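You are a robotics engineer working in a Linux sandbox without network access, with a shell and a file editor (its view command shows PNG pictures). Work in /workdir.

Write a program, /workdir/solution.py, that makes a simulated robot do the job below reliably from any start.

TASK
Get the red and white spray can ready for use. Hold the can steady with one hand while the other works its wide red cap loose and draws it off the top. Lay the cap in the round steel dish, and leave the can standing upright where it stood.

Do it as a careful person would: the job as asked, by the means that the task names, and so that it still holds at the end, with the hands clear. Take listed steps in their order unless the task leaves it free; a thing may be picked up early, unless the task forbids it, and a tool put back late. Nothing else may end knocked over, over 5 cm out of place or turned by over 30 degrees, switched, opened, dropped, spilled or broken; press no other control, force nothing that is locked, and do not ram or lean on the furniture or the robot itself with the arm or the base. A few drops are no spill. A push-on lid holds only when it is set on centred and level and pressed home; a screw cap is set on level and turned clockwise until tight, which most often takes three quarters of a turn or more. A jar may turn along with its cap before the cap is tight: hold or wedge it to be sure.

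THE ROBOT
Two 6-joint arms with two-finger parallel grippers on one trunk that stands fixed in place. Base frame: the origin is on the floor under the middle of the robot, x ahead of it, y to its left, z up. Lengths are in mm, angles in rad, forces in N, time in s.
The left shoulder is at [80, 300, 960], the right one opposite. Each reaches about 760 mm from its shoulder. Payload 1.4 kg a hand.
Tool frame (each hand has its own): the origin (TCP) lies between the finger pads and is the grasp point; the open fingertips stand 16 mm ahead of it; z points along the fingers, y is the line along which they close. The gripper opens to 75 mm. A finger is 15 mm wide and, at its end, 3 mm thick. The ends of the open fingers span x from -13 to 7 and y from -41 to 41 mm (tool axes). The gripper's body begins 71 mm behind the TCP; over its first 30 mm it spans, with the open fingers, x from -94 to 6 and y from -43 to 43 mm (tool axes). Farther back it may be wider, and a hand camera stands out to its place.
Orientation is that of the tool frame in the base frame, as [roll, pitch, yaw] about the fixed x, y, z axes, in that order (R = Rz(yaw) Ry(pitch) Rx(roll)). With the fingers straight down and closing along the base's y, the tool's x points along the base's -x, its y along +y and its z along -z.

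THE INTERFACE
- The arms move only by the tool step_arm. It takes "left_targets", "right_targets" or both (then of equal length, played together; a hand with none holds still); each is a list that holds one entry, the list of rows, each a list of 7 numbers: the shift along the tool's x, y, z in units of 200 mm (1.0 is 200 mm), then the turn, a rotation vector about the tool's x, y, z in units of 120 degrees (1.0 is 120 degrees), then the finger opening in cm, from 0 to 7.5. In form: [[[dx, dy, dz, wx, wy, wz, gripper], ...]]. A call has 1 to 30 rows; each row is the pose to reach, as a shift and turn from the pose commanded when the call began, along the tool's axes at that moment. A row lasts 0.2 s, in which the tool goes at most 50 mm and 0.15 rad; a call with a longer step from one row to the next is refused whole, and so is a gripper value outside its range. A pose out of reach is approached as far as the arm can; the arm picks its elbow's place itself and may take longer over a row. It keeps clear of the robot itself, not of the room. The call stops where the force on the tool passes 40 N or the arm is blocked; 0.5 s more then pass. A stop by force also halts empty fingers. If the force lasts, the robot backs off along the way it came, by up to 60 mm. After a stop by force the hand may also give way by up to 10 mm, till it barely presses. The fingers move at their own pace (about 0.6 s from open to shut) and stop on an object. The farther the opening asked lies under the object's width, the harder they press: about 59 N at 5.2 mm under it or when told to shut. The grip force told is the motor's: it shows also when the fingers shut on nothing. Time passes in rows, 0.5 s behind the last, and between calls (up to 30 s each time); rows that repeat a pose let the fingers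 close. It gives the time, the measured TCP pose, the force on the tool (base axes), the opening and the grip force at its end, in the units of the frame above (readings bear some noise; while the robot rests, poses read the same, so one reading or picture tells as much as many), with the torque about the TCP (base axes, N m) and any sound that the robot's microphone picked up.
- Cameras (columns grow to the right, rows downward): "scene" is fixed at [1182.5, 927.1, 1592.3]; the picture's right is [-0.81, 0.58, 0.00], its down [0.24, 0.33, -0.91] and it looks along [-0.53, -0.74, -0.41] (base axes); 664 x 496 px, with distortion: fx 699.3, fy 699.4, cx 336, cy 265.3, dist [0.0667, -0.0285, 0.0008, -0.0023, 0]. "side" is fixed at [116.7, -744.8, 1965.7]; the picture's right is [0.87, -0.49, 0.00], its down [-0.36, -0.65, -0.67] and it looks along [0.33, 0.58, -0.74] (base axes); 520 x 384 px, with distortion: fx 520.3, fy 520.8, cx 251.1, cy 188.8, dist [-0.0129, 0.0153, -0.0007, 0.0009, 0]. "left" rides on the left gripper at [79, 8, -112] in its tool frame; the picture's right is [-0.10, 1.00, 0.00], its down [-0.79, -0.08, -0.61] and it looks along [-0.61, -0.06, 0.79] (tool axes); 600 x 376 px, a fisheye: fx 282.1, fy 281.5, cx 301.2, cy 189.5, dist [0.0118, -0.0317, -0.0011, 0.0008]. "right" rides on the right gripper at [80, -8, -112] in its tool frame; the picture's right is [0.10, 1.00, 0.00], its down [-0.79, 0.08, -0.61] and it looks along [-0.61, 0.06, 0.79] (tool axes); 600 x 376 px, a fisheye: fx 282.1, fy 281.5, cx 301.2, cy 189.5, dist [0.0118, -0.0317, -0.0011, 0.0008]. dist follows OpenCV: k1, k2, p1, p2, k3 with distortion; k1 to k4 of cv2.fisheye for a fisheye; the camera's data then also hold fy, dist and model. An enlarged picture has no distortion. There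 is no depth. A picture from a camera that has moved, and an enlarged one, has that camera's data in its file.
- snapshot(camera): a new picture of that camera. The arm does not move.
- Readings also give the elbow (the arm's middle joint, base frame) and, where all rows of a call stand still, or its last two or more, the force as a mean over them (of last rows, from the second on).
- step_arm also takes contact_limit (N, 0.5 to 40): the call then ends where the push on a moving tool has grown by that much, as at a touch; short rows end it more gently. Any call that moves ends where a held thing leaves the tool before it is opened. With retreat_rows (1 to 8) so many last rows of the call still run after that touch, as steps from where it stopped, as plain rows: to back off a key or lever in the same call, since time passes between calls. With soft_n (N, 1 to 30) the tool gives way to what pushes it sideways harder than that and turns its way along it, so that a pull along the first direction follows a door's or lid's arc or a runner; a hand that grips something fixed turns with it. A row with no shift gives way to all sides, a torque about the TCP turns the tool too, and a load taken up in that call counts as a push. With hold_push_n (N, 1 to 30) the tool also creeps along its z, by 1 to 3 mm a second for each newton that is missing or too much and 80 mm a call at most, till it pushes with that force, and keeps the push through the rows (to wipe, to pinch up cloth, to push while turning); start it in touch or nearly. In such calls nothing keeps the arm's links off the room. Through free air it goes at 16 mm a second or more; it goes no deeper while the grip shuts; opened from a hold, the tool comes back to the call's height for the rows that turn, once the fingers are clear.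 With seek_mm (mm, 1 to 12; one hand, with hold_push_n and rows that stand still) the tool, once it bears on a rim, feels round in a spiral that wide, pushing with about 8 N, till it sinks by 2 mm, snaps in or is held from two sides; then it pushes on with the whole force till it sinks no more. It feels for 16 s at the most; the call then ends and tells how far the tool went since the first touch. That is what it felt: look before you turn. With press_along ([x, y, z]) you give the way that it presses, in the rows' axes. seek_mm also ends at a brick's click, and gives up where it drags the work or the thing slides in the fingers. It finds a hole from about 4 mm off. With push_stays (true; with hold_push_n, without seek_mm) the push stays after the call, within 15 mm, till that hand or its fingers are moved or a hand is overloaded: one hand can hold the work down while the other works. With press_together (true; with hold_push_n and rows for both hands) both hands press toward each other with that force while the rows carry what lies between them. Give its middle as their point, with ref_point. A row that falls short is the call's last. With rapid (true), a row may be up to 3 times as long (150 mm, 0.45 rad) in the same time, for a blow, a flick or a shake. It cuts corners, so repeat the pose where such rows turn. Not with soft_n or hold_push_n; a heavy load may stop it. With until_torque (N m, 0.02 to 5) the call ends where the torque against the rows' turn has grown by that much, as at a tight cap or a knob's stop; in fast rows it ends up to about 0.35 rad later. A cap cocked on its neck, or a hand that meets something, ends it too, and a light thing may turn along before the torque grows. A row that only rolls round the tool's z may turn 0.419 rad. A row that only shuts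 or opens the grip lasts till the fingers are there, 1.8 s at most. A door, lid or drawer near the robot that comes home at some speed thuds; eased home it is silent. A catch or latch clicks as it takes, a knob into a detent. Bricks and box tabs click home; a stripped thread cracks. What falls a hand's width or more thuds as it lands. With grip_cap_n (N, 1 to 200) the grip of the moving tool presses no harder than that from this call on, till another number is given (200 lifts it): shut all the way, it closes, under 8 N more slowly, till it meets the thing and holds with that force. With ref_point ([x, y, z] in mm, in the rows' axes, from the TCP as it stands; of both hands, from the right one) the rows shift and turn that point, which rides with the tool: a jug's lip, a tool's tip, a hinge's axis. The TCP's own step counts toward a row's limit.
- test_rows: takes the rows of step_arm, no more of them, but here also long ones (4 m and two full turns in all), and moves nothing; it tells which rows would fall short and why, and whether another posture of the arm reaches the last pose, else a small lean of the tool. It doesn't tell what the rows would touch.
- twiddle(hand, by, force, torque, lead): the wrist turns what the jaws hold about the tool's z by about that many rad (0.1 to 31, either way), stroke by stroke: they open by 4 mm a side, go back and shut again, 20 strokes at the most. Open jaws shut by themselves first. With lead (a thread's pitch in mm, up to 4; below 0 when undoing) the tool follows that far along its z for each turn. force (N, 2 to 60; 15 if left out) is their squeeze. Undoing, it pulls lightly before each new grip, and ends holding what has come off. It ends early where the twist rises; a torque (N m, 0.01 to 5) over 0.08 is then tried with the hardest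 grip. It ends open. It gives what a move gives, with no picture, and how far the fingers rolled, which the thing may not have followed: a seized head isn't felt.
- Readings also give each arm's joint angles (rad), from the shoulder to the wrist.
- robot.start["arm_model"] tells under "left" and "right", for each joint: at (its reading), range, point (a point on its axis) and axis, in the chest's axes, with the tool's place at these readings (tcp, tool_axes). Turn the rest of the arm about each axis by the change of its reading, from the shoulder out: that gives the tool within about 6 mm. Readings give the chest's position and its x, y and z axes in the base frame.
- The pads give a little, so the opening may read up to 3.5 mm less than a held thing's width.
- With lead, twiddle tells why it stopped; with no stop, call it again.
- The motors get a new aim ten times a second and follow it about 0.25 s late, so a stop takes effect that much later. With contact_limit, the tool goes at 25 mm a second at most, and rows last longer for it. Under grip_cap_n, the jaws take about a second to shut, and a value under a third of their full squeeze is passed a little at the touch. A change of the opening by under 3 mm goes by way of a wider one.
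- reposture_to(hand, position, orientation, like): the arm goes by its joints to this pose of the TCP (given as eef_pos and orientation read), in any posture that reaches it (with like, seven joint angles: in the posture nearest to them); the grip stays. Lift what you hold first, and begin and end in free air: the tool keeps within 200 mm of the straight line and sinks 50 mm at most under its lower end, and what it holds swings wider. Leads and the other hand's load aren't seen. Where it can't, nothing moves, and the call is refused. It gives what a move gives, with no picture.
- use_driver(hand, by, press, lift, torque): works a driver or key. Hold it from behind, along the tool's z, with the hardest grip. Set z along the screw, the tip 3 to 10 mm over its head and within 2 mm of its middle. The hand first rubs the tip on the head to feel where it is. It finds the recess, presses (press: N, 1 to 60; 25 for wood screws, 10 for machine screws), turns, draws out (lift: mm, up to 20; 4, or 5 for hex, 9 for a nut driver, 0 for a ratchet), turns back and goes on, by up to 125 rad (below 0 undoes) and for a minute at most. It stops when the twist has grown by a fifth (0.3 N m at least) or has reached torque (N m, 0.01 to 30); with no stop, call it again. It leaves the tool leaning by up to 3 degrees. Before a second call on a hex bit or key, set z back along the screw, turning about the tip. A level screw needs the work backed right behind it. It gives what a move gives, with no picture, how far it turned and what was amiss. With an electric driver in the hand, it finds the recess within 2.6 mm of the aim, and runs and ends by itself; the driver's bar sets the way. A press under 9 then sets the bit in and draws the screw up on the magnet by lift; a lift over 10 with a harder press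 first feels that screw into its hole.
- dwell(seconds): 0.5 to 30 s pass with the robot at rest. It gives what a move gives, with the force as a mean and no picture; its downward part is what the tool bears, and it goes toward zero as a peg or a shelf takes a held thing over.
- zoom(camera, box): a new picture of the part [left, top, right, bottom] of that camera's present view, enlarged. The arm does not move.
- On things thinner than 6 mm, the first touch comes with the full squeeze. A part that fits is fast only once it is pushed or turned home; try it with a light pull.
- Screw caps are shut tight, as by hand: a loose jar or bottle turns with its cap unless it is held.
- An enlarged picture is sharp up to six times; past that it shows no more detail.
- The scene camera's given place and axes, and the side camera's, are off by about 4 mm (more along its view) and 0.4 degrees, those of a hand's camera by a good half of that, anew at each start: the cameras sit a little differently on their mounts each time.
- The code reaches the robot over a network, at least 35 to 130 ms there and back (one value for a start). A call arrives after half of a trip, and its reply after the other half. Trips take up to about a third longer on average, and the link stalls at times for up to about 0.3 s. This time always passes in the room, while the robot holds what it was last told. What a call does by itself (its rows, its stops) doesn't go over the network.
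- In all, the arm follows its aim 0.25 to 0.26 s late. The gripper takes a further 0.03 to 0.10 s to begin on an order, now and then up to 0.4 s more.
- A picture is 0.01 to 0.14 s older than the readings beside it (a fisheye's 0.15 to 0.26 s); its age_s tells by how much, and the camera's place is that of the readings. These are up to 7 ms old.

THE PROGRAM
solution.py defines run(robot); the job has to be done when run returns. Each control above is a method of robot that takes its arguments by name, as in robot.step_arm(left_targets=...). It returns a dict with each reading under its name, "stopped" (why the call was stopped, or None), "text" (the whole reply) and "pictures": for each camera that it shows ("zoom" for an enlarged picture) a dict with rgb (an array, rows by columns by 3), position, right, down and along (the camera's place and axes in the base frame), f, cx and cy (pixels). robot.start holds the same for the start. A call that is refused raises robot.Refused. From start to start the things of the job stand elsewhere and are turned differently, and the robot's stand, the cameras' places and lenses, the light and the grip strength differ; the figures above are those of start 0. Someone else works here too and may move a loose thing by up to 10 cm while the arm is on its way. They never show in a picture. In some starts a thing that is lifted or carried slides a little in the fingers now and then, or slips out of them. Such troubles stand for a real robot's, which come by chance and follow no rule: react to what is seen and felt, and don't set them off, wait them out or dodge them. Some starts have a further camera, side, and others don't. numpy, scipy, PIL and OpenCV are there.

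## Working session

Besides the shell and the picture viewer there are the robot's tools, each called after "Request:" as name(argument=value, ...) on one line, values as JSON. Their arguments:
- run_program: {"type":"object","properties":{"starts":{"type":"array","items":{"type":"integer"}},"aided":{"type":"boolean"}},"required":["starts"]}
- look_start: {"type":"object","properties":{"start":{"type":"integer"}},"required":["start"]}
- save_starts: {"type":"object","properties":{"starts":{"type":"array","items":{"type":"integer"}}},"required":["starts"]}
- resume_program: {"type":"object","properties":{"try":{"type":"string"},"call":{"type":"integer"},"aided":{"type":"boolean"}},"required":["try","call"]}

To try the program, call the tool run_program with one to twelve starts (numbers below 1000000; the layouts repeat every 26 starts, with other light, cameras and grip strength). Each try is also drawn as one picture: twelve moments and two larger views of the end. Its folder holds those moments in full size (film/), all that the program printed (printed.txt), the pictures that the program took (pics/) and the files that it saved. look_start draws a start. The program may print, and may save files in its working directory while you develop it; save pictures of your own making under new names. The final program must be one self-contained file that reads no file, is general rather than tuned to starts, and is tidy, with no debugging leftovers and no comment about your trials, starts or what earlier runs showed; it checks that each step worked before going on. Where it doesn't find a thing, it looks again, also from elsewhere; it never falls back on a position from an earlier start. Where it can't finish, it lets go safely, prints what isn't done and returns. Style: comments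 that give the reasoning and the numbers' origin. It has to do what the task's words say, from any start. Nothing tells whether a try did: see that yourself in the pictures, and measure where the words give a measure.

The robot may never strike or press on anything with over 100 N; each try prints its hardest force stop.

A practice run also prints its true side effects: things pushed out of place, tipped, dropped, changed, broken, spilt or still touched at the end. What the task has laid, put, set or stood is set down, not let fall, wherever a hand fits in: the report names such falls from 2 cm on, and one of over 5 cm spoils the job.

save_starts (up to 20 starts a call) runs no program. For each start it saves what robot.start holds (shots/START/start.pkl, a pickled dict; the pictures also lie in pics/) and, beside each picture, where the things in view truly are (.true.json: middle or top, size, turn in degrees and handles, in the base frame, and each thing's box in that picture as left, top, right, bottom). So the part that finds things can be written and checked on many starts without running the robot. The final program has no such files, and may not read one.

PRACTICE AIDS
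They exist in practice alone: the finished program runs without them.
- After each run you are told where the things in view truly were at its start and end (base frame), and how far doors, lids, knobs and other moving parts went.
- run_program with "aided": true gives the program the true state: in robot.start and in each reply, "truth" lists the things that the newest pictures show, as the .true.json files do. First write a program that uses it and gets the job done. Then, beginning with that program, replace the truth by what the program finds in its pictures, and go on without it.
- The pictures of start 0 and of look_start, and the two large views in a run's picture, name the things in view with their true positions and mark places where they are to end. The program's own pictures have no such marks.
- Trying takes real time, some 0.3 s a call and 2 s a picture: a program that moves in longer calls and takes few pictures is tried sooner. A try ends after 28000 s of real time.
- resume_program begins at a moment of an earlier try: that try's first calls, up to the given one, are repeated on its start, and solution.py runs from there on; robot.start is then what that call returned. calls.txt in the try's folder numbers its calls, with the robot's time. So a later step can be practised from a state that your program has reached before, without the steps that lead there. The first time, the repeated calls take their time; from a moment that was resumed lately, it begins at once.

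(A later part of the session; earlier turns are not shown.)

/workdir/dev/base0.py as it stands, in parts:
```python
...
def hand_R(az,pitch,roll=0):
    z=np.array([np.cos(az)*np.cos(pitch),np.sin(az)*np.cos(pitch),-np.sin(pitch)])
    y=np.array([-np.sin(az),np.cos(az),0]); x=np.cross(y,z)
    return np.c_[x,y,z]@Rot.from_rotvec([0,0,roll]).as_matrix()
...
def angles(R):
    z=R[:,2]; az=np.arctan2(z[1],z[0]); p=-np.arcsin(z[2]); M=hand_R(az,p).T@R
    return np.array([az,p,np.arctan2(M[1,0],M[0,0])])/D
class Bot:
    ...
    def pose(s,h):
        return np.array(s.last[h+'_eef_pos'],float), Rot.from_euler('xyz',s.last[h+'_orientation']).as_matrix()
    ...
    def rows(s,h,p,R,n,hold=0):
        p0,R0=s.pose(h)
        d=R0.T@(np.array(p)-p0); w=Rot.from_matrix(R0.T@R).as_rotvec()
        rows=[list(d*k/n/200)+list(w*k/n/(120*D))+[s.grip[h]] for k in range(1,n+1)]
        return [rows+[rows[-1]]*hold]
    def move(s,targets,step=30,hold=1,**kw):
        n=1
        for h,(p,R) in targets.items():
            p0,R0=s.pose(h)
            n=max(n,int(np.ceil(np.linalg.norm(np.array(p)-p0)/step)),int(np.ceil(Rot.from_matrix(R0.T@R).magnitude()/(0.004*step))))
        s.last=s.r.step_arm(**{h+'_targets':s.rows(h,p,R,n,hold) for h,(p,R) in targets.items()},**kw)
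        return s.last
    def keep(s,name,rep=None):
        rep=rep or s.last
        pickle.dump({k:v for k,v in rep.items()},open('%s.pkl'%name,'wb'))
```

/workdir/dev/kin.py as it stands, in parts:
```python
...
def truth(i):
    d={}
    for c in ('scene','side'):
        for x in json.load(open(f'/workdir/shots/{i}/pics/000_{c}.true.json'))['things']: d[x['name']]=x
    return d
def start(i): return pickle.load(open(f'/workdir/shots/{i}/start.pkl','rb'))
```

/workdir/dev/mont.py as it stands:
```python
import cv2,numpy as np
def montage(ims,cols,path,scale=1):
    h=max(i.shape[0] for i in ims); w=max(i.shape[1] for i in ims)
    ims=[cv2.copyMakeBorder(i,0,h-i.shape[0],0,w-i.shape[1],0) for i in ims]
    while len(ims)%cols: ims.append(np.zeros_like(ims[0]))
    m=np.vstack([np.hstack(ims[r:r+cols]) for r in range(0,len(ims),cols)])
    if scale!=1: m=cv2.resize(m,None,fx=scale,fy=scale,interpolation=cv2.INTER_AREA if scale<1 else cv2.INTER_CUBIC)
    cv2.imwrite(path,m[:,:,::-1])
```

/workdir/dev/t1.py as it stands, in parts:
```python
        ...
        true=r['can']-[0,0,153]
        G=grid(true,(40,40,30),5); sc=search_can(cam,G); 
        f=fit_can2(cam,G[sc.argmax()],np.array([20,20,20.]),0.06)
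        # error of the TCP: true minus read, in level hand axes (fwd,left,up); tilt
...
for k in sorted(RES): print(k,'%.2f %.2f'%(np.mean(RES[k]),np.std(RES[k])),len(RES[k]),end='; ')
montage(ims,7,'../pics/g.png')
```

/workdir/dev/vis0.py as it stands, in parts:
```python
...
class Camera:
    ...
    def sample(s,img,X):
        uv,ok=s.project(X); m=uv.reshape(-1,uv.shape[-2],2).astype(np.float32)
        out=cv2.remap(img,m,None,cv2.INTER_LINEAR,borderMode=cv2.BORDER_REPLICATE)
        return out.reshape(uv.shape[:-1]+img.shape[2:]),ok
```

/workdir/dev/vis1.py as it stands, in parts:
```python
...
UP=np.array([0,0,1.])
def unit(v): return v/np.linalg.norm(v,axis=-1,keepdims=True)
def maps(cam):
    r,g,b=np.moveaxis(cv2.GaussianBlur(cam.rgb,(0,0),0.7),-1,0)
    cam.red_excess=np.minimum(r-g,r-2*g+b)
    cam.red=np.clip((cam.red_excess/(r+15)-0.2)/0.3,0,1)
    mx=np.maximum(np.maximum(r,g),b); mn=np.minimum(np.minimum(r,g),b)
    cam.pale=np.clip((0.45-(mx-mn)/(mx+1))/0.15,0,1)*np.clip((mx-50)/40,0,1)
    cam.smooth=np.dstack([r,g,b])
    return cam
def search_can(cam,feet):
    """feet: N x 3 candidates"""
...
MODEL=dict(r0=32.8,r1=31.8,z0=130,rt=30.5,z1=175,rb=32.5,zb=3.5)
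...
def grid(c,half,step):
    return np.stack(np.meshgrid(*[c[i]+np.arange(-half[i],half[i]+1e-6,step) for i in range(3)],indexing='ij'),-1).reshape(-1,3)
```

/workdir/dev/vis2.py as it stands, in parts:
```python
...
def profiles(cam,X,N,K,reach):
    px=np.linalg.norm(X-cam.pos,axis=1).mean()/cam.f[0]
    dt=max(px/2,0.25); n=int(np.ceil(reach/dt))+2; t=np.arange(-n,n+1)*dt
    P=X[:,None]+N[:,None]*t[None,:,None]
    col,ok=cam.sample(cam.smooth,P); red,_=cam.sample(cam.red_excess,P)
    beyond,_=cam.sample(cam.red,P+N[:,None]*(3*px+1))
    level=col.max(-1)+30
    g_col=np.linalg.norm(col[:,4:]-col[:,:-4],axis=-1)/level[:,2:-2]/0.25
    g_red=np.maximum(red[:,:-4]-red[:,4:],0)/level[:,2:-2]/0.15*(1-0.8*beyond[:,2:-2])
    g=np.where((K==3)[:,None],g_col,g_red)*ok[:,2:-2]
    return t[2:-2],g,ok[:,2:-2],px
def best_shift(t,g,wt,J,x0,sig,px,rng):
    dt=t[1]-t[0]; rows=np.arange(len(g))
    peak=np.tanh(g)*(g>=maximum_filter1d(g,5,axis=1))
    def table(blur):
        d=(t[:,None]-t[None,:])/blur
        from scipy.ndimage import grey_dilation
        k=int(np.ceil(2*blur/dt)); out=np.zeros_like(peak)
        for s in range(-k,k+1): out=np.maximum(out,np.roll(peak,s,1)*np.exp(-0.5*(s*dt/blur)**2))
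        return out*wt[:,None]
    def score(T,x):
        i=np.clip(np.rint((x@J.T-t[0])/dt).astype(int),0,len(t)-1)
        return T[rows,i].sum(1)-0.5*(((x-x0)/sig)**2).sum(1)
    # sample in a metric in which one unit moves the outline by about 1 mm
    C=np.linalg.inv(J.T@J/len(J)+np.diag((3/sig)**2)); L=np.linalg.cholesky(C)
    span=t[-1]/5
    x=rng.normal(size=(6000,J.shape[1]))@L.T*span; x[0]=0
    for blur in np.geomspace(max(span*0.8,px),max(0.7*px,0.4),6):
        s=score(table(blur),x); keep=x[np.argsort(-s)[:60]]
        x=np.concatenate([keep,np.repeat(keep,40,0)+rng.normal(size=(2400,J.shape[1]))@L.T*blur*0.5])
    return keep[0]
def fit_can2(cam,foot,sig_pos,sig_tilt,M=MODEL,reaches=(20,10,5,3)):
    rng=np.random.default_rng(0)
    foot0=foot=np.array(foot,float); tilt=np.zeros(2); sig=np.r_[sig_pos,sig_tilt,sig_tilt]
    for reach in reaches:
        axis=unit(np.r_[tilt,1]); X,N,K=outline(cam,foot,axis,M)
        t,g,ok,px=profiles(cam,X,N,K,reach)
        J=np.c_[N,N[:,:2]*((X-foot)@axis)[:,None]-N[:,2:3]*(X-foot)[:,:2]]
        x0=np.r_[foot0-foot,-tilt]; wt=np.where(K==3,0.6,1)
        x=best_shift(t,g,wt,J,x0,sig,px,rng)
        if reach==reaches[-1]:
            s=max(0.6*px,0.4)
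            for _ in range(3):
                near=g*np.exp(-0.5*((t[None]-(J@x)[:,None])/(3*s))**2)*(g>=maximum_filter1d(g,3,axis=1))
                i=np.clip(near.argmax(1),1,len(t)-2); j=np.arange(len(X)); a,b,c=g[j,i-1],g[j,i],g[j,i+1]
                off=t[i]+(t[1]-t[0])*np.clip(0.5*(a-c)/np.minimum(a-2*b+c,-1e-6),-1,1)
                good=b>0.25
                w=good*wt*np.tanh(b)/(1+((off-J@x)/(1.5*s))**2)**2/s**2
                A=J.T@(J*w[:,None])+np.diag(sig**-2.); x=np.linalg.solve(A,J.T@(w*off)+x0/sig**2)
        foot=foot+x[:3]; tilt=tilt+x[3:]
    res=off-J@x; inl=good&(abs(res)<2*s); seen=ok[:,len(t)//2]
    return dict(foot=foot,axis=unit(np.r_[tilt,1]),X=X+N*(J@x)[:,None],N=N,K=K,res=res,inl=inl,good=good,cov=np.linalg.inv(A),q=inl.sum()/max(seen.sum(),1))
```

View /workdir/pics/g.png

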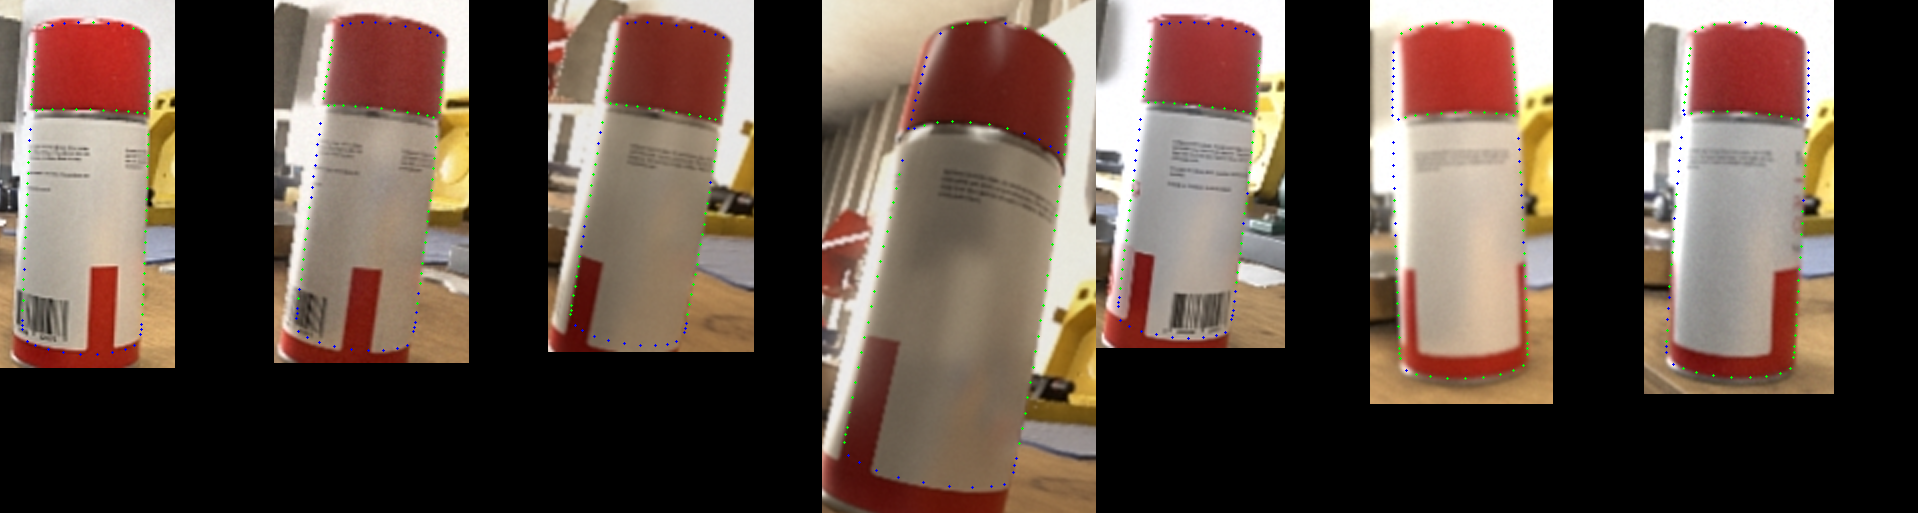

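```bash
cd /workdir/dev; python3 - <<'E'
s=open('vis2.py').read()
s=s.replace("""    return t[2:-2],g,ok[:,2:-2],px""","""    within,_=cam.sample(cam.red,P-N[:,None]*(2*px+2))
    region=((within-1.5*beyond)*ok*(K!=3)[:,None])[:,2:-2]
    return t[2:-2],g,ok[:,2:-2],px,region""")
s=s.replace("def best_shift(t,g,wt,","def best_shift(t,g,region,wt,").replace("return out*wt[:,None]","return (out+0.7*region)*wt[:,None]")
s=s.replace("t,g,ok,px=prof","t,g,ok,px,region=prof").replace("best_shift(t,g,wt,J,x0","best_shift(t,g,region,wt,J,x0").replace("wt=np.where(K==3,0.6,1)","wt=np.array([.8,1.5,1.2,.4,.8,2])[K]")
s=s.replace("def fit_can2(cam,foot,sig_pos,sig_tilt,M=MODEL,reaches=(20,10,5,3)):","def fit_can2(cam,foot,sig_pos,sig_tilt,M=MODEL,reaches=(30,16,8,4,3)):")
open('vis2.py','w').write(s)
s=open('t1.py').read()
s=s.replace("G=grid(true,(40,40,30),5); sc=search_can(cam,G);","to=true+[0,0,150]-cam.pos; to[2]=0; to=unit(to); G=true+grid([0,0,0],(0,50,50),4)@np.array([to,np.cross(UP,to),UP]); sc=search_can(cam,G);")
s=s.replace("np.array([20,20,20.]),0.06","np.array([15,15,15.]),0.08")
open('t1.py','w').write(s)
E
time python3 t1.py
```

```text
 0 |r0 0.71 e  -9.1   2.2  -7.2 dp -0.9 dr  3.7 0.79 |r1 0.58 e  -6.0   1.4  -9.0 dp  0.8 dr  3.5 0.98 |l0 0.97 e  -7.7   2.2  -6.4 dp  0.9 dr  0.7 0.97 |l1 0.72 e  -6.2   4.7  -7.6 dp  1.0 dr  0.9 0.92
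 2 |r0 0.68 e  -5.3  -9.6 -14.8 dp  0.1 dr  0.7 0.80 |r1 0.66 e  -1.0  -8.2 -12.0 dp  1.8 dr  0.3 0.92 |l0 0.91 e  -0.8   0.4  -4.7 dp  0.4 dr -0.3 0.98 |l1 0.83 e   0.2   1.2  -3.6 dp  1.5 dr -0.0 0.89
 5 |r0 0.63 e  -9.2   1.6  -0.1 dp -2.1 dr -1.7 0.78 |r1 0.61 e  -4.7   2.9   2.3 dp -1.3 dr -1.5 0.90 |l0 0.88 e  -6.1  -0.6  -4.3 dp -1.2 dr -1.6 0.91 |l1 0.70 e  -5.0  -0.3  -2.2 dp  0.4 dr -1.9 0.90
 7 |r0 0.59 e  -8.7   5.8   5.3 dp -2.6 dr -5.6 0.71 |r1 0.56 e  -3.8   4.8   6.8 dp -2.5 dr -5.3 0.89 |l0 0.92 e  -6.9  -5.1   6.0 dp -2.1 dr  1.8 0.89 |l1 0.74 e  -6.8  -6.0   7.7 dp  0.4 dr  1.6 0.88
13 |r0 0.68 e  -4.4  -1.2  -7.2 dp -0.8 dr -0.4 0.84 |r1 0.67 e  -0.8  -0.9  -4.3 dp  1.0 dr -0.3 0.99 |l0 0.98 e   7.5  14.3  -7.3 dp  2.2 dr -0.2 1.00 |l1 0.85 e   7.8  10.2  -7.6 dp  2.2 dr -0.0 1.00
14 |r0 0.65 e -16.9  -1.4   3.1 dp -2.1 dr -1.4 0.76 |r1 0.63 e -10.2   4.7   7.5 dp -1.8 dr -1.0 0.91 |l0 0.75 e  -9.7   0.1 -18.2 dp  5.0 dr -3.6 0.96 |l1 0.72 e  -8.6   6.7 -23.5 dp  3.8 dr -3.0 0.93
16 |r0 0.64 e  -8.4  -6.9 -21.0 dp  0.6 dr  7.7 0.70 |r1 0.53 e  -5.0  -7.2 -18.8 dp  2.7 dr  8.3 0.88 |l0 0.98 e   3.2   1.1  -1.0 dp  0.7 dr -4.2 1.00 |l1 0.79 e   2.3   1.6  -2.1 dp  0.9 dr -4.2 0.89
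18 |r0 0.62 e  -5.6 -11.8 -20.9 dp  1.4 dr 10.2 0.79 |r1 0.59 e  -2.1  -9.1 -21.2 dp  3.3 dr  9.7 0.90 |l0 0.71 e  -0.6  -2.4   0.5 dp -1.0 dr  3.7 0.86 |l1 0.68 e   1.6  -3.2   0.9 dp  0.4 dr  3.9 0.85
19 |r0 0.66 e  -9.0  -8.4 -17.0 dp -1.1 dr  3.4 0.73 |r1 0.57 e  -4.5  -8.3 -13.2 dp  0.8 dr  3.7 0.87 |l0 0.92 e  -0.9   7.3  -5.1 dp  0.9 dr -0.9 0.98 |l1 0.85 e   1.1   4.8  -4.4 dp  0.6 dr -0.8 1.00
21 |r0 0.69 e  -1.8  -2.4 -11.6 dp -0.6 dr  2.6 0.83 |r1 0.60 e   1.1  -5.5 -10.0 dp  1.7 dr  2.0 0.89 |l0 0.94 e  -2.1  -8.6   8.9 dp -2.2 dr  1.8 1.00 |l1 0.65 e  -2.7  -7.0  13.5 dp -1.8 dr  1.7 1.00
36 |r0 0.68 e   5.2  -5.9 -27.3 dp  2.5 dr -2.9 0.88 |r1 0.72 e   9.2  -5.2 -24.4 dp  4.0 dr -3.5 0.83 |l0 0.97 e  -3.1   1.9  -2.9 dp  0.2 dr  1.4 1.00 |l1 0.83 e  -3.0   1.7  -3.1 dp  0.7 dr  1.6 0.93
27 |r0 0.69 e  -7.6   0.1 -12.7 dp  0.5 dr  1.1 0.94 |r1 0.74 e  -4.6  -2.7 -12.7 dp  1.4 dr  0.3 0.89 |l0 1.00 e  -5.7  -3.4   7.0 dp -3.4 dr  0.9 0.87 |l1 0.82 e  -3.8  -5.8  10.1 dp -2.5 dr  0.7 0.93
('l0', 0) -0.20 0.10 12; ('l0', 1) 0.10 0.04 12; ('l0', 2) 0.22 0.11 12; ('l0', 3) -0.02 0.08 12; ('l1', 0) -0.01 0.10 12; ('l1', 1) 0.03 0.03 12; ('l1', 2) 0.02 0.05 12; ('l1', 3) 0.04 0.13 12; ('r0', 0) -0.06 0.12 12; ('r0', 1) -0.08 0.06 12; ('r0', 2) -0.06 0.05 12; ('r0', 3) 0.32 0.17 12; ('r0', 4) -0.31 0.33 12; ('r0', 5) -0.08 0.05 9; ('r1', 0) 0.01 0.16 12; ('r1', 1) 0.01 0.07 12; ('r1', 2) 0.03 0.06 12; ('r1', 3) 0.07 0.16 12; ('r1', 4) -0.32 0.13 12; ('r1', 5) -0.05 0.04 12; 
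real	0m12.732s
user	0m19.034s
sys	0m0.385s
```

```bash
cd /workdir/dev; cat > exp_common.py <<'E'
LOG=open('log.txt','w')
def log(*a): print(*a,file=LOG,flush=True)
class Bot2(Bot):
    def __init__(s,robot):
        super().__init__(robot); s.E={h:(np.zeros(3),np.eye(3)) for h in ('left','right')}; s.k=0
    def show(s,tag,hands=('left','right')):
        for h in hands:
            p,R=s.pose(h); tp,tR=s.true(h)
            log('%-8s t=%.1f %s p'%(tag,s.last['time'],h[0]),np.round(tp,1),np.round(angles(tR),1),'F',s.last[h+'_ft_force'],'T',s.last[h+'_torque'],'w',s.last[h+'_width'],s.last[h+'_grasp_force'],s.last['stopped'] or '', [l for l in s.last['text'].split('\n') if 'sound' in l or 'short' in l] or '')
    def true(s,h):
        p,R=s.pose(h); e,Q=s.E[h]; return p+R@e,R@Q
    def toread(s,h,p,R):
        e,Q=s.E[h]; Rr=R@Q.T; return p-Rr@e,Rr
    def go(s,h,p,R,tol=None,**kw):
        s.move({h:s.toread(h,np.array(p,float),R)},**kw)
        for _ in range(3 if tol else 0):
            if np.linalg.norm(s.true(h)[0]-p)<tol or s.last['stopped']: break
            s.move({h:s.toread(h,np.array(p,float),R)},**kw)
    def rel(s,n,hold=0,**kw):
        t={}
        for h in ('left','right'):
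            if h in kw:
                d,w=kw.pop(h); p,R=s.true(h); Q=Rot.from_rotvec(w).as_matrix()
                t[h+'_targets']=s.rows(h,*s.toread(h,p+d,Q@R),n,hold)
        s.last=s.r.step_arm(**t,**kw)
    def setgrip(s,h,w,**kw):
        s.grip[h]=w; s.last=s.r.step_arm(**{h+'_targets':[[[0]*6+[w]]*3]},**kw)
    def shot(s,h):
        r=s.r.snapshot(camera=h); r.update({k:v for k,v in s.last.items() if k.startswith(h)}); s.k+=1; r['hand']=h; s.keep('s%02d_%s'%(s.k,h),r); return r['pictures'][h]
    def look(s,h,foot):
        pic=s.shot(h); cam=maps(Camera(pic)); p,R=s.pose(h); tp,tR=s.true(h)
        guess=p+R@tR.T@(foot-tp)
        to=guess+[0,0,150]-cam.pos; to[2]=0; to=unit(to); G=guess+grid([0,0,0],(0,40,40),4)@np.array([to,np.cross(UP,to),UP]); sc=search_can(cam,G)
        f=fit_can2(cam,G[sc.argmax()],np.array([15,15,15.]),0.08)
        Q=Rot.align_vectors([UP],[f['axis']])[0].as_matrix()
        tp=foot+Q@(p-f['foot']); s.E[h]=(R.T@(tp-p),R.T@Q@R)
        log('look',h,'q %.2f'%f['q'],'e',np.round(s.E[h][0],1),'rot',np.round(Rot.from_matrix(s.E[h][1]).as_rotvec()/D,1))
def around(can,az,off,z,p):
    return (np.array([can[0]-off*np.cos(az*D),can[1]-off*np.sin(az*D),z]),hand_R(az*D,p*D))
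def tr(rep):
    return [(x['name'][:8],x.get('centre'),x.get('tilt'),x.get('yaw')) for x in rep.get('truth',[]) if x['name'] in('lid','penetrating oil can')]
E
cat > mk.sh <<'E'
#!/bin/bash
cd /workdir/dev; (cat base0.py vis0.py; grep -v '^from vis' vis1.py; grep -v '^from vis' vis2.py; cat exp_common.py $1) > ../solution.py
E
chmod +x mk.sh; cat > e1.py <<'E'
def run(robot):
    b=Bot2(robot)
    T={x['name']:x for x in robot.start['truth']}
    can=np.array(T['lid']['centre'])-[0,0,153]
    x=b.pose('left')[0][0]
    b.move({'left':([x-20,300,1060],hand_R(0,60*D)),'right':([x-20,-300,1060],hand_R(0,60*D))})
    b.move({'left':([x+20,300,1130],hand_R(0,20*D)),'right':([x+20,-330,1100],hand_R(0,20*D))})
    for h,az,z,p,end in (('right',62,1022,14,-5),('left',-62,1100,15,-5)):
        b.go(h,*around(can,az,130,z+40,p+4)); b.show('far',[h]); b.look(h,can); b.show('far',[h])
        for off in (70,38):
            b.go(h,*around(can,az,off,z,p),tol=2); b.show('o%d'%off,[h]); b.look(h,can); b.show('o%d'%off,[h])
        b.go(h,*around(can,az,38,z,p),tol=1.5); b.show('o38',[h])
        b.go(h,*around(can,az,end,z,p),step=12); b.show('in',[h]); b.shot(h)
        b.setgrip(h,0); b.show('shut'); b.shot(h)
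    log(tr(robot.snapshot(camera='scene')))
    robot.snapshot(camera='side')
E
./mk.sh e1.py
```

```text
(no output)
```

Request:
run_program(starts=[13], aided=true)

```text
start 13: the program ran to its end; ended at 42 s after 41 calls; force stops 0; side effects: spray lubricant was pushed out of place; spray lubricant is still touched; spray lubricant/cap is still touched; picture: runs/005_start13/film.png
truly, at the start (base frame, mm): penetrating oil can middle [588.0, -67.0, 1021.0], turned 42.0 degrees; parts dish top [613.0, 168.0, 954.0], turned 5.0 degrees; steel parts dish middle [613.0, 168.0, 961.0], turned 5.0 degrees; lid middle [588.0, -67.0, 1093.0], turned 42.0 degrees
truly, at the end (base frame, mm): penetrating oil can middle [617.0, -114.0, 1021.0], turned 31.0 degrees; parts dish top [613.0, 168.0, 954.0], turned 5.0 degrees; lid middle [625.0, -116.0, 1098.0], turned 24.0 degrees; orange flat screwdriver middle [830.0, -202.0, 953.0], turned -86.0 degrees; broad plastic scraper middle [826.0, -2.0, 942.0], turned -87.0 degrees; steel parts dish middle [613.0, 168.0, 961.0], turned 5.0 degrees; shaft handwheel middle [950.0, -153.0, 1019.0], turned to -0.0 degrees (shut 0.0, open 360.0); hex cover bolt middle [896.0, -382.0, 1037.0], turned to 0.0 degrees (shut 0.0, open 180.0); black combination spanner middle [826.0, -434.0, 942.0], turned -84.0 degrees
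truly, parts that move: hex cover bolt turns from 0 (shut) to 180 (open) degrees: 0 at the start, 0 to 0 on the way, 0 at the end; shaft handwheel turns from 0 (shut) to 360 (open) degrees: -0 at the start, -0 to -0 on the way, -0 at the end; gearbox cover slides from -1 (shut) to 1 (open) mm: 0 at the start, 0 to 0 on the way, 0 at the end
```

```bash
cd /workdir/runs; d=$(ls -d */ | tail -1); cat $d/log.txt; tail -2 $d/calls.txt
```

```text
far      t=6.9 r p [ 526.1 -183.5 1064.1] [61.2 17.9 -0.7] F [-4.3, 0.5, -2.4] T [-0.02, -0.04, -0.04] w 74.9 0.2  
look right q 0.88 e [ 6.  -1.5 -0.3] rot [ 0.  -0.3 -0.1]
far      t=6.9 r p [ 526.5 -186.1 1058.5] [61.2 17.7 -0.8] F [-4.3, 0.5, -2.4] T [-0.02, -0.04, -0.04] w 74.9 0.2  
o70      t=9.8 r p [ 555.6 -128.5 1021.4] [61.7 13.8 -0.1] F [0.0, -0.5, 1.8] T [0.01, 0.04, 0.06] w 74.9 0.0  
look right q 0.96 e [ 3.8 -1.  -0. ] rot [ 0.1  1.4 -0.2]
o70      t=9.8 r p [ 555.5 -127.6 1023.5] [61.7 15.5 -0.3] F [0.0, -0.5, 1.8] T [0.01, 0.04, 0.06] w 74.9 0.0  
o38      t=14.4 r p [ 571.4 -100.5 1023.7] [61.9 13.9 -0.3] F [0.2, -1.1, 0.8] T [0.0, -0.01, 0.07] w 74.9 0.1  
look right q 0.93 e [ 4.7 -1.2  0.2] rot [ 0.1  0.9 -0.3]
o38      t=14.4 r p [ 571.6 -100.5 1022.8] [61.9 13.3 -0.3] F [0.2, -1.1, 0.8] T [0.0, -0.01, 0.07] w 74.9 0.1  
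o38      t=17.9 r p [ 570.1 -100.6 1021.4] [62.1 14.   0.3] F [-2.8, -1.2, -0.9] T [0.03, 0.02, 0.04] w 74.9 0.0  
in       t=19.6 r p [ 591.1  -63.1 1024.3] [61.6 13.8 -0.8] F [-9.9, -1.3, -2.5] T [0.04, -0.08, -0.06] w 74.9 0.0  
shut     t=21.2 l p [ 415.3  300.8 1133.2] [ 0.3 19.8 -0. ] F [1.6, -0.3, 2.0] T [-0.04, 0.08, -0.02] w 74.9 0.1  
shut     t=21.2 r p [ 590.4  -62.3 1024.3] [61.7 14.1 -0.6] F [-2.9, -0.6, 0.1] T [-0.05, 0.02, -0.02] w 64.8 50.9  
far      t=24.2 l p [ 528.2   50.7 1144.4] [-61.3  18.6   0.5] F [-4.7, 1.3, -2.8] T [-0.03, -0.09, 0.04] w 74.9 0.1  
look left q 0.83 e [ 5.9 12.3 11.3] rot [ 0.   1.8 -0. ]
far      t=24.2 l p [ 543.3   48.8 1135.3] [-61.3  20.4   0.5] F [-4.7, 1.3, -2.8] T [-0.03, -0.09, 0.04] w 74.9 0.1  
o70      t=29.1 l p [ 556.2   -5.6 1097.3] [-62.   15.1  -0.3] F [3.0, -0.5, 1.5] T [0.02, 0.03, -0.02] w 74.9 0.0  
look left q 0.85 e [6.1 9.8 9. ] rot [ 0.1  2.5 -0.3]
o70      t=29.1 l p [ 552.9   -4.8 1097.6] [-62.   15.7  -0.6] F [3.0, -0.5, 1.5] T [0.02, 0.03, -0.02] w 74.9 0.0  
o38      t=33.8 l p [ 570.9  -33.6 1102.6] [-62.1  14.4   0.2] F [-1.1, 4.4, 3.2] T [0.03, 0.15, -0.23] w 74.9 0.0  
look left q 0.84 e [ 9.2  8.6 -5.9] rot [ 0.1  1.5 -0.2]
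o38      t=33.8 l p [ 562.8  -20.7 1102.7] [-62.1  13.4   0.3] F [-1.1, 4.4, 3.2] T [0.03, 0.15, -0.23] w 74.9 0.0  
o38      t=38.3 l p [ 571.4  -33.2 1103.1] [-61.8  15.    0.2] F [-7.6, 9.8, 3.0] T [-0.08, 0.17, -0.38] w 74.9 0.1  
in       t=40.0 l p [ 588.8  -59.4 1103.3] [-62.5  15.4  -0.3] F [-11.6, 15.8, 1.2] T [-0.15, 0.02, -0.64] w 74.9 0.1  
shut     t=41.8 l p [ 600.5  -62.2 1108.7] [-58.7  13.8   2. ] F [-7.3, 9.9, 3.1] T [0.01, 0.13, -0.01] w 0.0 37.9  
shut     t=41.8 r p [ 617.8 -105.  1024.4] [51.9 14.4 -0.6] F [0.2, -8.1, 0.3] T [0.56, 0.37, 0.01] w 64.8 50.9  
[('penetrat', [617.0, -114.0, 1021.0], 0, 31.0), ('lid', [625.0, -116.0, 1098.0], 12, 24.0)]
40 42.0 s snapshot
41 42.2 s snapshot
```

```bash
cd /workdir/dev; cat > showp.py <<'E'
import sys,glob,cv2
from mont import *
d=sorted(glob.glob('/workdir/runs/*%s'%sys.argv[1]))[-1]; cols=int(sys.argv[2]); sc=float(sys.argv[3])
fs=sorted(glob.glob(d+'/pics/*.png')); fs=[f for f in fs if not f.split('/')[-1].startswith('000')]
if len(sys.argv)>4: fs=[f for f in fs if any(f.split('/')[-1].startswith(a.zfill(3)) or (not a.isdigit() and a in f.split('/')[-1]) for a in sys.argv[4:])] if sys.argv[4][0]!='-' else fs[int(sys.argv[4]):]
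ims=[]
for f in fs:
    im=cv2.imread(f)[:,:,::-1]
    if 'left' in f.split('/')[-1] or 'right' in f.split('/')[-1]: im=im[::-1,::-1]
    im=im.copy(); 
    if im.shape[0]>376: im=cv2.resize(im,None,fx=376/im.shape[0],fy=376/im.shape[0],interpolation=cv2.INTER_AREA)
    cv2.putText(im,f.split('/')[-1][:-4],(5,20),0,0.6,(255,255,0),2); ims.append(im)
montage(ims,cols,'/workdir/pics/g.png',sc)
E
python3 showp.py 005_start13 3 0.9 -9
```

```text
(no output)
```

View /workdir/pics/g.png

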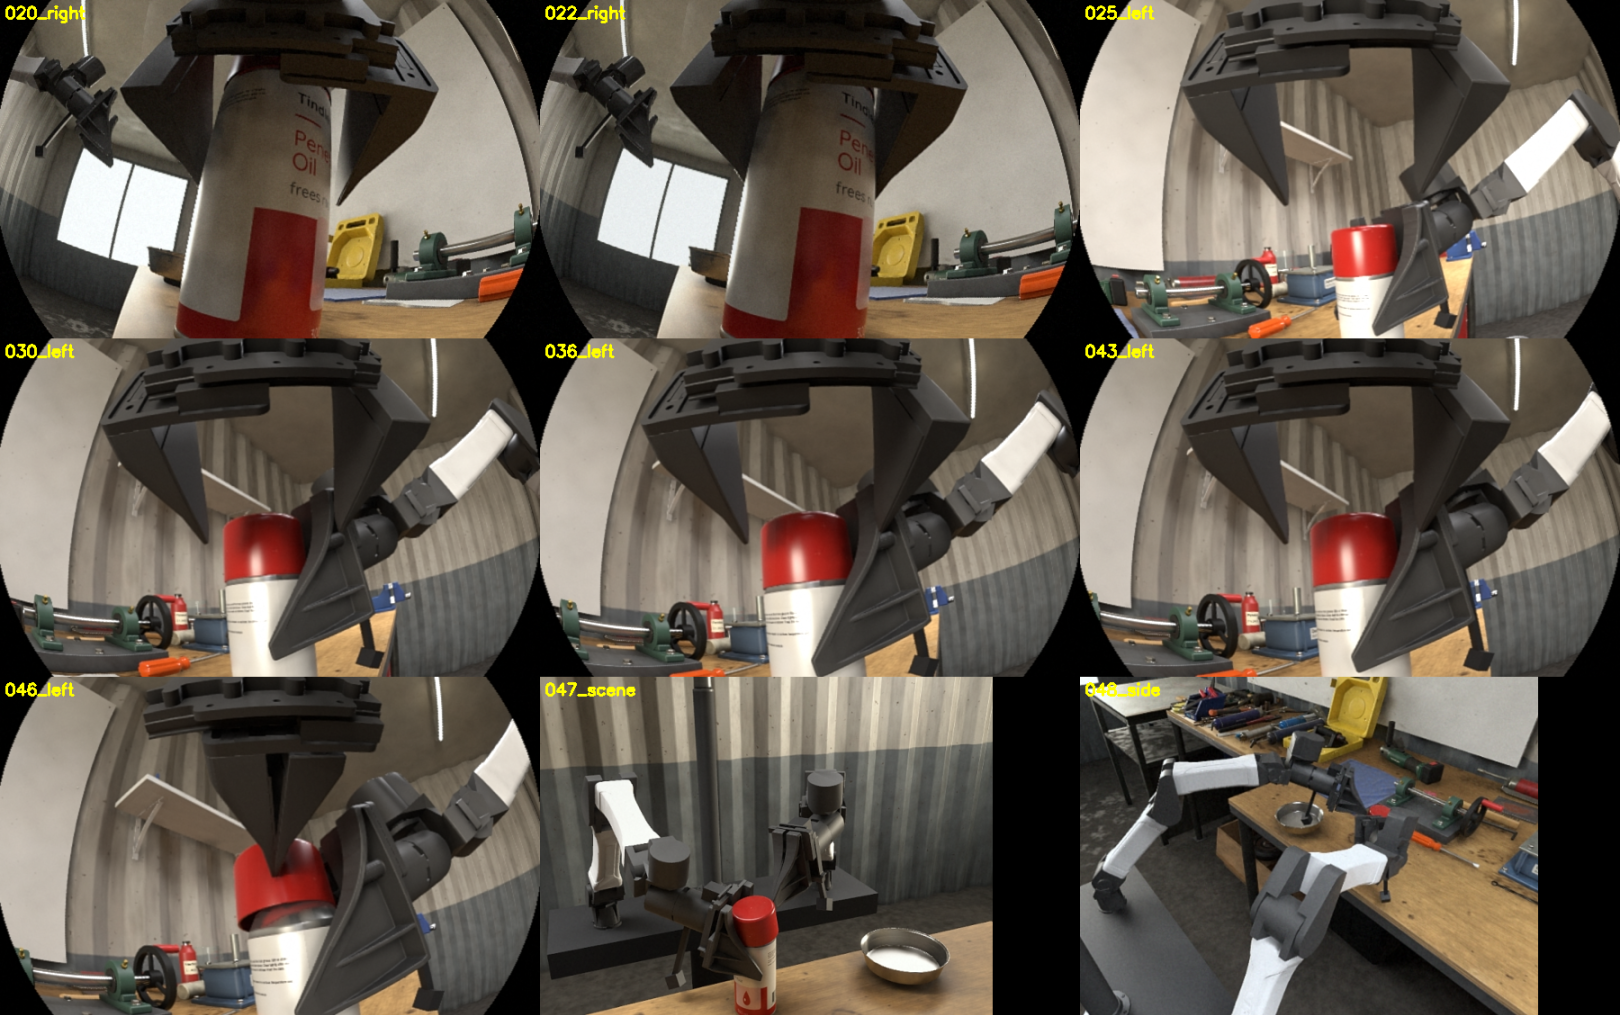

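```bash
cd /workdir/dev; cat > t2.py <<'E'
from vis2 import *; from mont import *; from kin import start,truth
ims=[]
xs=np.arange(950,350,-3.); ys=np.arange(450,-550,-3.)
G=np.stack(np.meshgrid(xs,ys,[940.],indexing='ij'),-1)[:,:,0]
for i in (0,4,13,14,20,23):
  for c in ('scene','side'):
    s=start(i); cam=Camera(s['pictures'][c]); v,ok=cam.sample(cam.rgb,G); im=(v*ok[...,None]).astype(np.uint8)
    for x in range(400,950,100): cv2.line(im,(0,int((950-x)/3)),(400,int((950-x)/3)),(0,255,0),1) if x in(500,) else cv2.line(im,(0,int((950-x)/3)),(10,int((950-x)/3)),(0,255,0),1)
    t=truth(i)
    for n,r in (('lid',33),('steel parts dish',75)):
        p=t[n]['centre']; cv2.circle(im,(int((450-p[1])/3),int((950-p[0])/3)),r//3,(0,255,255),1)
    cv2.putText(im,str(i),(5,15),0,.5,(255,255,0)); ims.append(im)
montage(ims,4,'../pics/g.png',1.2)
E
python3 t2.py
```

```text
(no output)
```

View /workdir/pics/g.png

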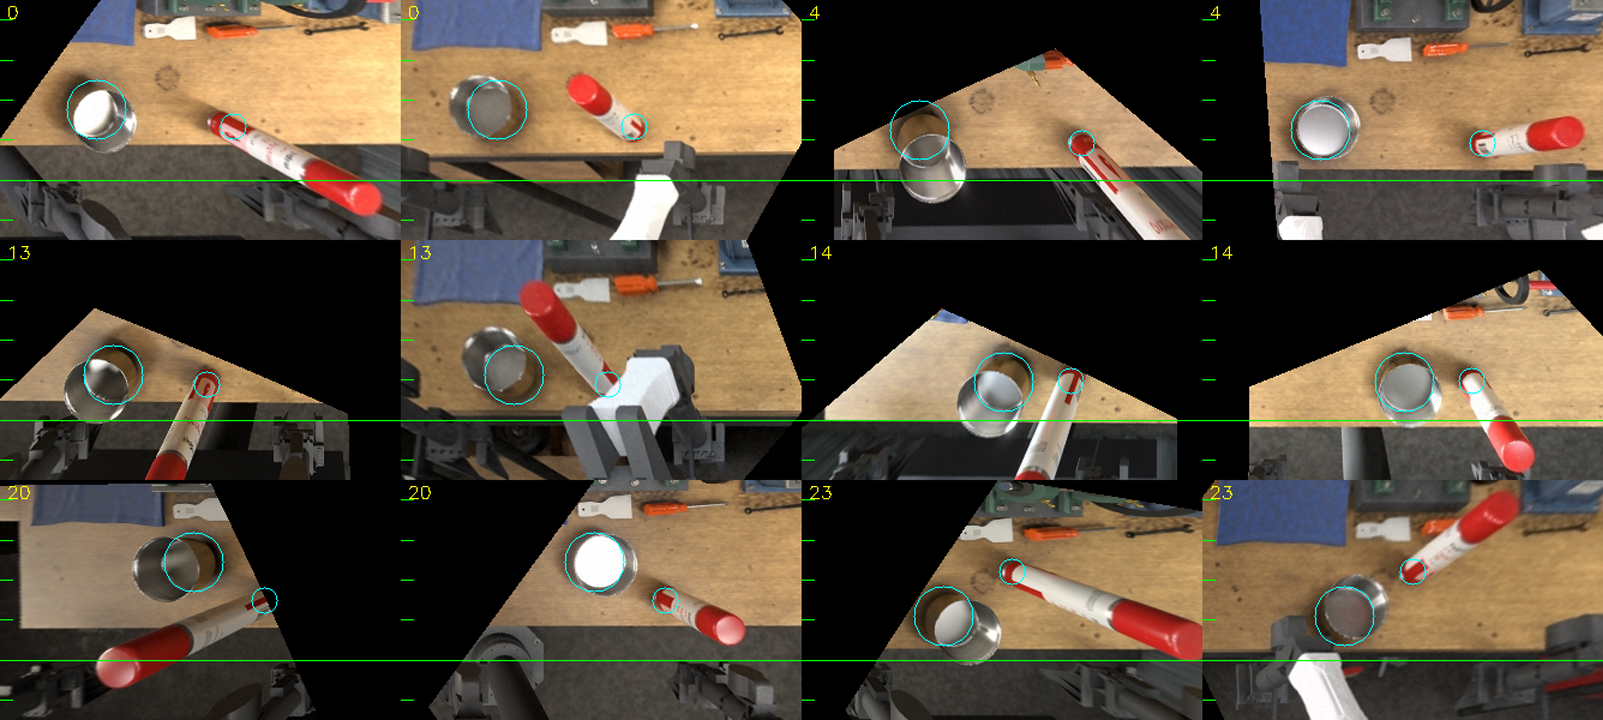

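```bash
cd /workdir/dev; cat > e1.py <<'E'
def run(robot):
    b=Bot2(robot)
    T={x['name']:x for x in robot.start['truth']}
    can=np.array(T['lid']['centre'])-[0,0,153]
    x=b.pose('left')[0][0]
    b.move({'left':([x-20,300,1060],hand_R(0,60*D)),'right':([x-20,-300,1060],hand_R(0,60*D))})
    b.move({'left':([x+20,300,1130],hand_R(0,20*D)),'right':([x+20,-330,1100],hand_R(0,20*D))})
    for h,az,z,p,end in (('right',30,1030,10,-4),('left',-50,1098,15,-2)):
        b.go(h,*around(can,az,130,z+40,p+4)); b.show('far',[h]); b.look(h,can); b.show('far',[h])
        for off in (70,45):
            b.go(h,*around(can,az,off,z,p),tol=3); b.show('o%d'%off,[h]); b.look(h,can); b.show('o%d'%off,[h])
        if h=='right': z=982
        b.go(h,*around(can,az,38,z,p),tol=2); b.show('o38',[h])
        b.go(h,*around(can,az,end,z,p),step=12); b.show('in',[h]); b.shot(h)
        b.setgrip(h,0); b.show('shut'); b.shot(h)
    log(tr(robot.snapshot(camera='scene')))
    pickle.dump(b.E,open('E.pkl','wb'))
    for i in range(12):
        b.rel(2,1,left=([0,0,5],[0,0,0])); b.show('pull'); 
        if i%2: log(tr(robot.snapshot(camera='scene')))
    b.shot('left'); b.shot('right')
E
./mk.sh e1.py
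```

```text
(no output)
```

Request:
run_program(starts=[13], aided=true)

```text
start 13: the program ran to its end; ended at 51 s after 54 calls; force stops 0; side effects: spray lubricant is still touched; spray lubricant/cap is still touched; picture: runs/006_start13/film.png
truly, at the start (base frame, mm): penetrating oil can middle [588.0, -67.0, 1021.0], turned 42.0 degrees; parts dish top [613.0, 168.0, 954.0], turned 5.0 degrees; steel parts dish middle [613.0, 168.0, 961.0], turned 5.0 degrees; lid middle [588.0, -67.0, 1093.0], turned 42.0 degrees
truly, at the end (base frame, mm): penetrating oil can middle [590.0, -65.0, 1024.0], turned 41.0 degrees; parts dish top [613.0, 168.0, 954.0], turned 5.0 degrees; lid middle [591.0, -65.0, 1096.0], turned 41.0 degrees; steel parts dish middle [613.0, 168.0, 961.0], turned 5.0 degrees; broad plastic scraper middle [826.0, -2.0, 942.0], turned -87.0 degrees; orange flat screwdriver middle [830.0, -202.0, 953.0], turned -86.0 degrees; shaft handwheel middle [950.0, -153.0, 1019.0], turned to -0.0 degrees (shut 0.0, open 360.0); hex cover bolt middle [896.0, -382.0, 1037.0], turned to 0.0 degrees (shut 0.0, open 180.0); black combination spanner middle [826.0, -434.0, 942.0], turned -84.0 degrees
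truly, parts that move: shaft handwheel turns from 0 (shut) to 360 (open) degrees: -0 at the start, -0 to -0 on the way, -0 at the end; hex cover bolt turns from 0 (shut) to 180 (open) degrees: 0 at the start, 0 to 0 on the way, 0 at the end
```

```bash
cd /workdir/runs; d=$(ls -d */ | tail -1); cat $d/log.txt | grep -v '^o70\|^far\|^o45'; grep -n snapshot $d/calls.txt | tr '\n' ' '; cd ../dev; python3 showp.py 006_start13 3 0.9 left right
```

```text
look right q 0.82 e [ 7.4 -1.4 -2.2] rot [ 0.3  0.2 -1.2]
look right q 0.88 e [ 6.1  0.8 -0.7] rot [ 0.2  0.8 -1.2]
look right q 0.96 e [ 5.8 -0.6 -0.8] rot [ 0.2  1.2 -1.2]
o38      t=15.4 r p [555.4 -85.4 981.7] [30.1  9.7  0.1] F [0.5, -0.4, 2.3] T [-0.03, 0.06, 0.01] w 74.9 0.2  
in       t=17.0 r p [589.3 -65.8 979.2] [30.1  9.7  0. ] F [-4.9, -2.0, 0.0] T [-0.01, -0.08, 0.05] w 74.9 0.1  
shut     t=18.6 l p [ 415.4  300.8 1133.2] [ 0.4 19.8 -0. ] F [1.4, 0.4, 1.5] T [-0.04, 0.05, -0.01] w 74.9 0.1  
shut     t=18.6 r p [589.4 -65.4 978.9] [30.3 10.3  0.1] F [-4.9, -2.5, 0.1] T [0.05, -0.19, 0.04] w 64.8 51.1  
look left q 0.80 e [ 7.4 11.7  7.8] rot [-0.2  1.4  0.8]
look left q 0.72 e [7.  9.1 8.9] rot [-0.3  0.9  1. ]
look left q 0.74 e [7.9 7.1 4.9] rot [-0.2  1.4  0.9]
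o38      t=31.4 l p [ 564.7  -38.1 1099. ] [-49.8  14.8   0.2] F [-8.3, 5.3, -4.4] T [-0.08, -0.05, 0.0] w 74.9 0.0  
in       t=33.1 l p [ 589.2  -68.5 1100.7] [-50.2  14.8   0.3] F [-6.1, 4.5, -2.6] T [-0.03, -0.09, -0.06] w 74.9 0.0  
shut     t=34.6 l p [ 591.6  -66.3 1100.9] [-49.6  14.9   0.5] F [-2.5, 2.2, -0.1] T [0.0, -0.03, -0.03] w 64.8 50.9  
shut     t=34.6 r p [591.  -67.6 979. ] [29.6 10.4  0.1] F [-2.4, -2.0, 1.5] T [0.05, 0.02, 0.09] w 64.8 51.0  
[('penetrat', [591.0, -70.0, 1021.0], 0, 41.0), ('lid', [590.0, -71.0, 1093.0], 0, 41.0)]
pull     t=36.1 l p [ 591.9  -66.1 1100.7] [-49.6  15.3   0.4] F [-12.0, 8.0, -6.1] T [-0.1, -0.42, 0.02] w 64.8 50.2  
pull     t=36.1 r p [591.1 -67.5 979. ] [29.5 10.4  0.1] F [-2.5, -2.4, 1.2] T [-0.04, 0.3, 0.12] w 64.8 51.0  
pull     t=37.4 l p [ 591.9  -66.2 1101.1] [-49.6  15.9   0.3] F [-9.6, 6.1, -6.4] T [-0.09, -0.34, 0.03] w 64.8 51.1  
pull     t=37.4 r p [591.1 -67.5 979. ] [29.5 10.4  0.1] F [-1.5, -1.6, 1.2] T [-0.03, 0.11, -0.02] w 64.8 51.2  
[('penetrat', [591.0, -70.0, 1021.0], 0, 41.0), ('lid', [591.0, -71.0, 1093.0], 0, 41.0)]
pull     t=38.7 l p [ 592.   -66.  1101.4] [-49.7  16.5   0.2] F [-4.6, 3.8, -4.4] T [-0.08, -0.3, 0.02] w 64.8 50.7  
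pull     t=38.7 r p [591.1 -67.5 979. ] [29.5 10.4  0.2] F [-3.1, -1.9, 0.0] T [0.01, 0.09, -0.01] w 64.8 51.7  
pull     t=40.0 l p [ 591.9  -65.5 1101.5] [-49.6  17.1   0.1] F [-5.8, 3.5, -5.1] T [-0.01, -0.27, -0.01] w 64.8 50.5  
pull     t=40.0 r p [591.  -67.1 979.1] [29.5 10.4  0.2] F [-3.1, -2.1, -0.3] T [0.03, 0.08, -0.03] w 64.8 51.6  
[('penetrat', [591.0, -70.0, 1021.0], 0, 41.0), ('lid', [591.0, -70.0, 1093.0], 0, 41.0)]
pull     t=41.4 l p [ 591.8  -65.  1102. ] [-49.5  17.9   0. ] F [-5.5, 4.5, -6.6] T [-0.03, -0.3, -0.03] w 64.8 50.6  
pull     t=41.4 r p [590.6 -66.9 979.2] [29.5 10.4  0.2] F [-3.0, -1.7, -0.1] T [-0.01, 0.02, -0.03] w 64.8 50.8  
pull     t=42.6 l p [ 592.   -64.7 1102.1] [-49.4  18.4  -0.1] F [-6.1, 4.2, -6.6] T [-0.06, -0.35, 0.01] w 64.8 51.1  
pull     t=42.6 r p [590.5 -66.7 979.2] [29.7 10.3  0.2] F [-3.8, -0.8, 0.6] T [0.01, 0.07, -0.09] w 64.8 50.8  
[('penetrat', [591.0, -69.0, 1021.0], 0, 41.0), ('lid', [591.0, -69.0, 1093.0], 0, 41.0)]
pull     t=44.0 l p [ 592.1  -63.9 1102.2] [-49.5  19.3  -0.3] F [-13.5, 7.6, -10.0] T [-0.1, -0.49, 0.11] w 64.8 50.1  
pull     t=44.0 r p [590.4 -66.  979. ] [29.6 10.3  0.3] F [-2.6, -2.2, 1.1] T [-0.09, 0.36, -0.07] w 64.8 51.1  
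pull     t=45.3 l p [ 591.9  -63.5 1102.6] [-49.4  19.8  -0.4] F [-6.4, 4.8, -7.0] T [-0.1, -0.31, -0.03] w 64.8 50.4  
pull     t=45.3 r p [590.3 -65.7 979.1] [29.7 10.3  0.3] F [-3.3, -1.0, 1.7] T [0.01, 0.07, -0.05] w 64.8 51.2  
[('penetrat', [590.0, -68.0, 1021.0], 1, 41.0), ('lid', [591.0, -68.0, 1093.0], 1, 41.0)]
pull     t=46.7 l p [ 591.7  -62.9 1103. ] [-49.4  20.5  -0.5] F [-5.8, 4.6, -7.8] T [-0.01, -0.36, 0.03] w 64.8 50.1  
pull     t=46.7 r p [590.1 -65.3 979.5] [29.7 10.3  0.3] F [-2.8, -1.0, 0.8] T [-0.06, 0.19, -0.09] w 64.8 51.3  
pull     t=47.9 l p [ 591.9  -62.1 1103.2] [-49.2  21.3  -0.6] F [-7.6, 4.9, -10.0] T [-0.03, -0.38, 0.06] w 64.8 50.2  
pull     t=47.9 r p [589.9 -64.9 979.6] [29.8 10.3  0.3] F [-2.1, -0.6, 0.7] T [-0.06, 0.22, -0.05] w 64.8 50.9  
[('penetrat', [590.0, -67.0, 1021.0], 1, 41.0), ('lid', [591.0, -67.0, 1093.0], 1, 41.0)]
pull     t=49.3 l p [ 591.9  -61.3 1103.9] [-49.1  21.9  -0.7] F [-6.1, 4.2, -9.3] T [0.04, -0.36, 0.09] w 64.8 50.6  
pull     t=49.3 r p [590.1 -64.7 980. ] [29.8 10.2  0.3] F [-2.4, -0.6, 2.0] T [-0.07, 0.24, -0.05] w 64.8 50.6  
pull     t=50.6 l p [ 592.   -60.5 1106.2] [-48.9  22.5  -0.7] F [-6.1, 4.2, -10.4] T [0.02, -0.44, 0.02] w 64.8 50.6  
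pull     t=50.6 r p [590.6 -63.8 981.8] [29.9  9.7  0.3] F [-1.9, -0.6, 1.3] T [-0.07, 0.32, -0.06] w 64.8 50.7  
[('penetrat', [590.0, -65.0, 1024.0], 1, 41.0), ('lid', [591.0, -65.0, 1096.0], 1, 41.0)]
4:4 6.7 s snapshot 8:8 10.5 s snapshot 11:11 12.9 s snapshot 15:15 17.1 s snapshot 17:17 18.7 s snapshot 19:19 21.7 s snapshot 22:22 24.5 s snapshot 27:27 29.0 s snapshot 31:31 33.2 s snapshot 33:33 34.8 s snapshot 34:34 34.9 s snapshot 37:37 37.5 s snapshot 40:40 40.1 s snapshot 43:43 42.8 s snapshot 46:46 45.4 s snapshot 49:49 48.1 s snapshot 52:52 50.7 s snapshot 53:53 50.8 s snapshot 54:54 51.0 s snapshot 
```

```bash
cd /workdir/dev; ls ../runs/006_start13/pics/*.png | xargs -n1 basename | tr '\n' ' '; python3 showp.py 006_start13 3 0.85 18 20 25 30 34 37 38 57
```

```text
000_left.png 000_right.png 000_scene.png 000_side.png 005_right.png 009_right.png 013_right.png 018_right.png 020_right.png 022_left.png 026_left.png 032_left.png 036_left.png 039_left.png 040_scene.png 043_scene.png 046_scene.png 049_scene.png 052_scene.png 055_scene.png 058_scene.png 059_left.png 060_right.png 
```

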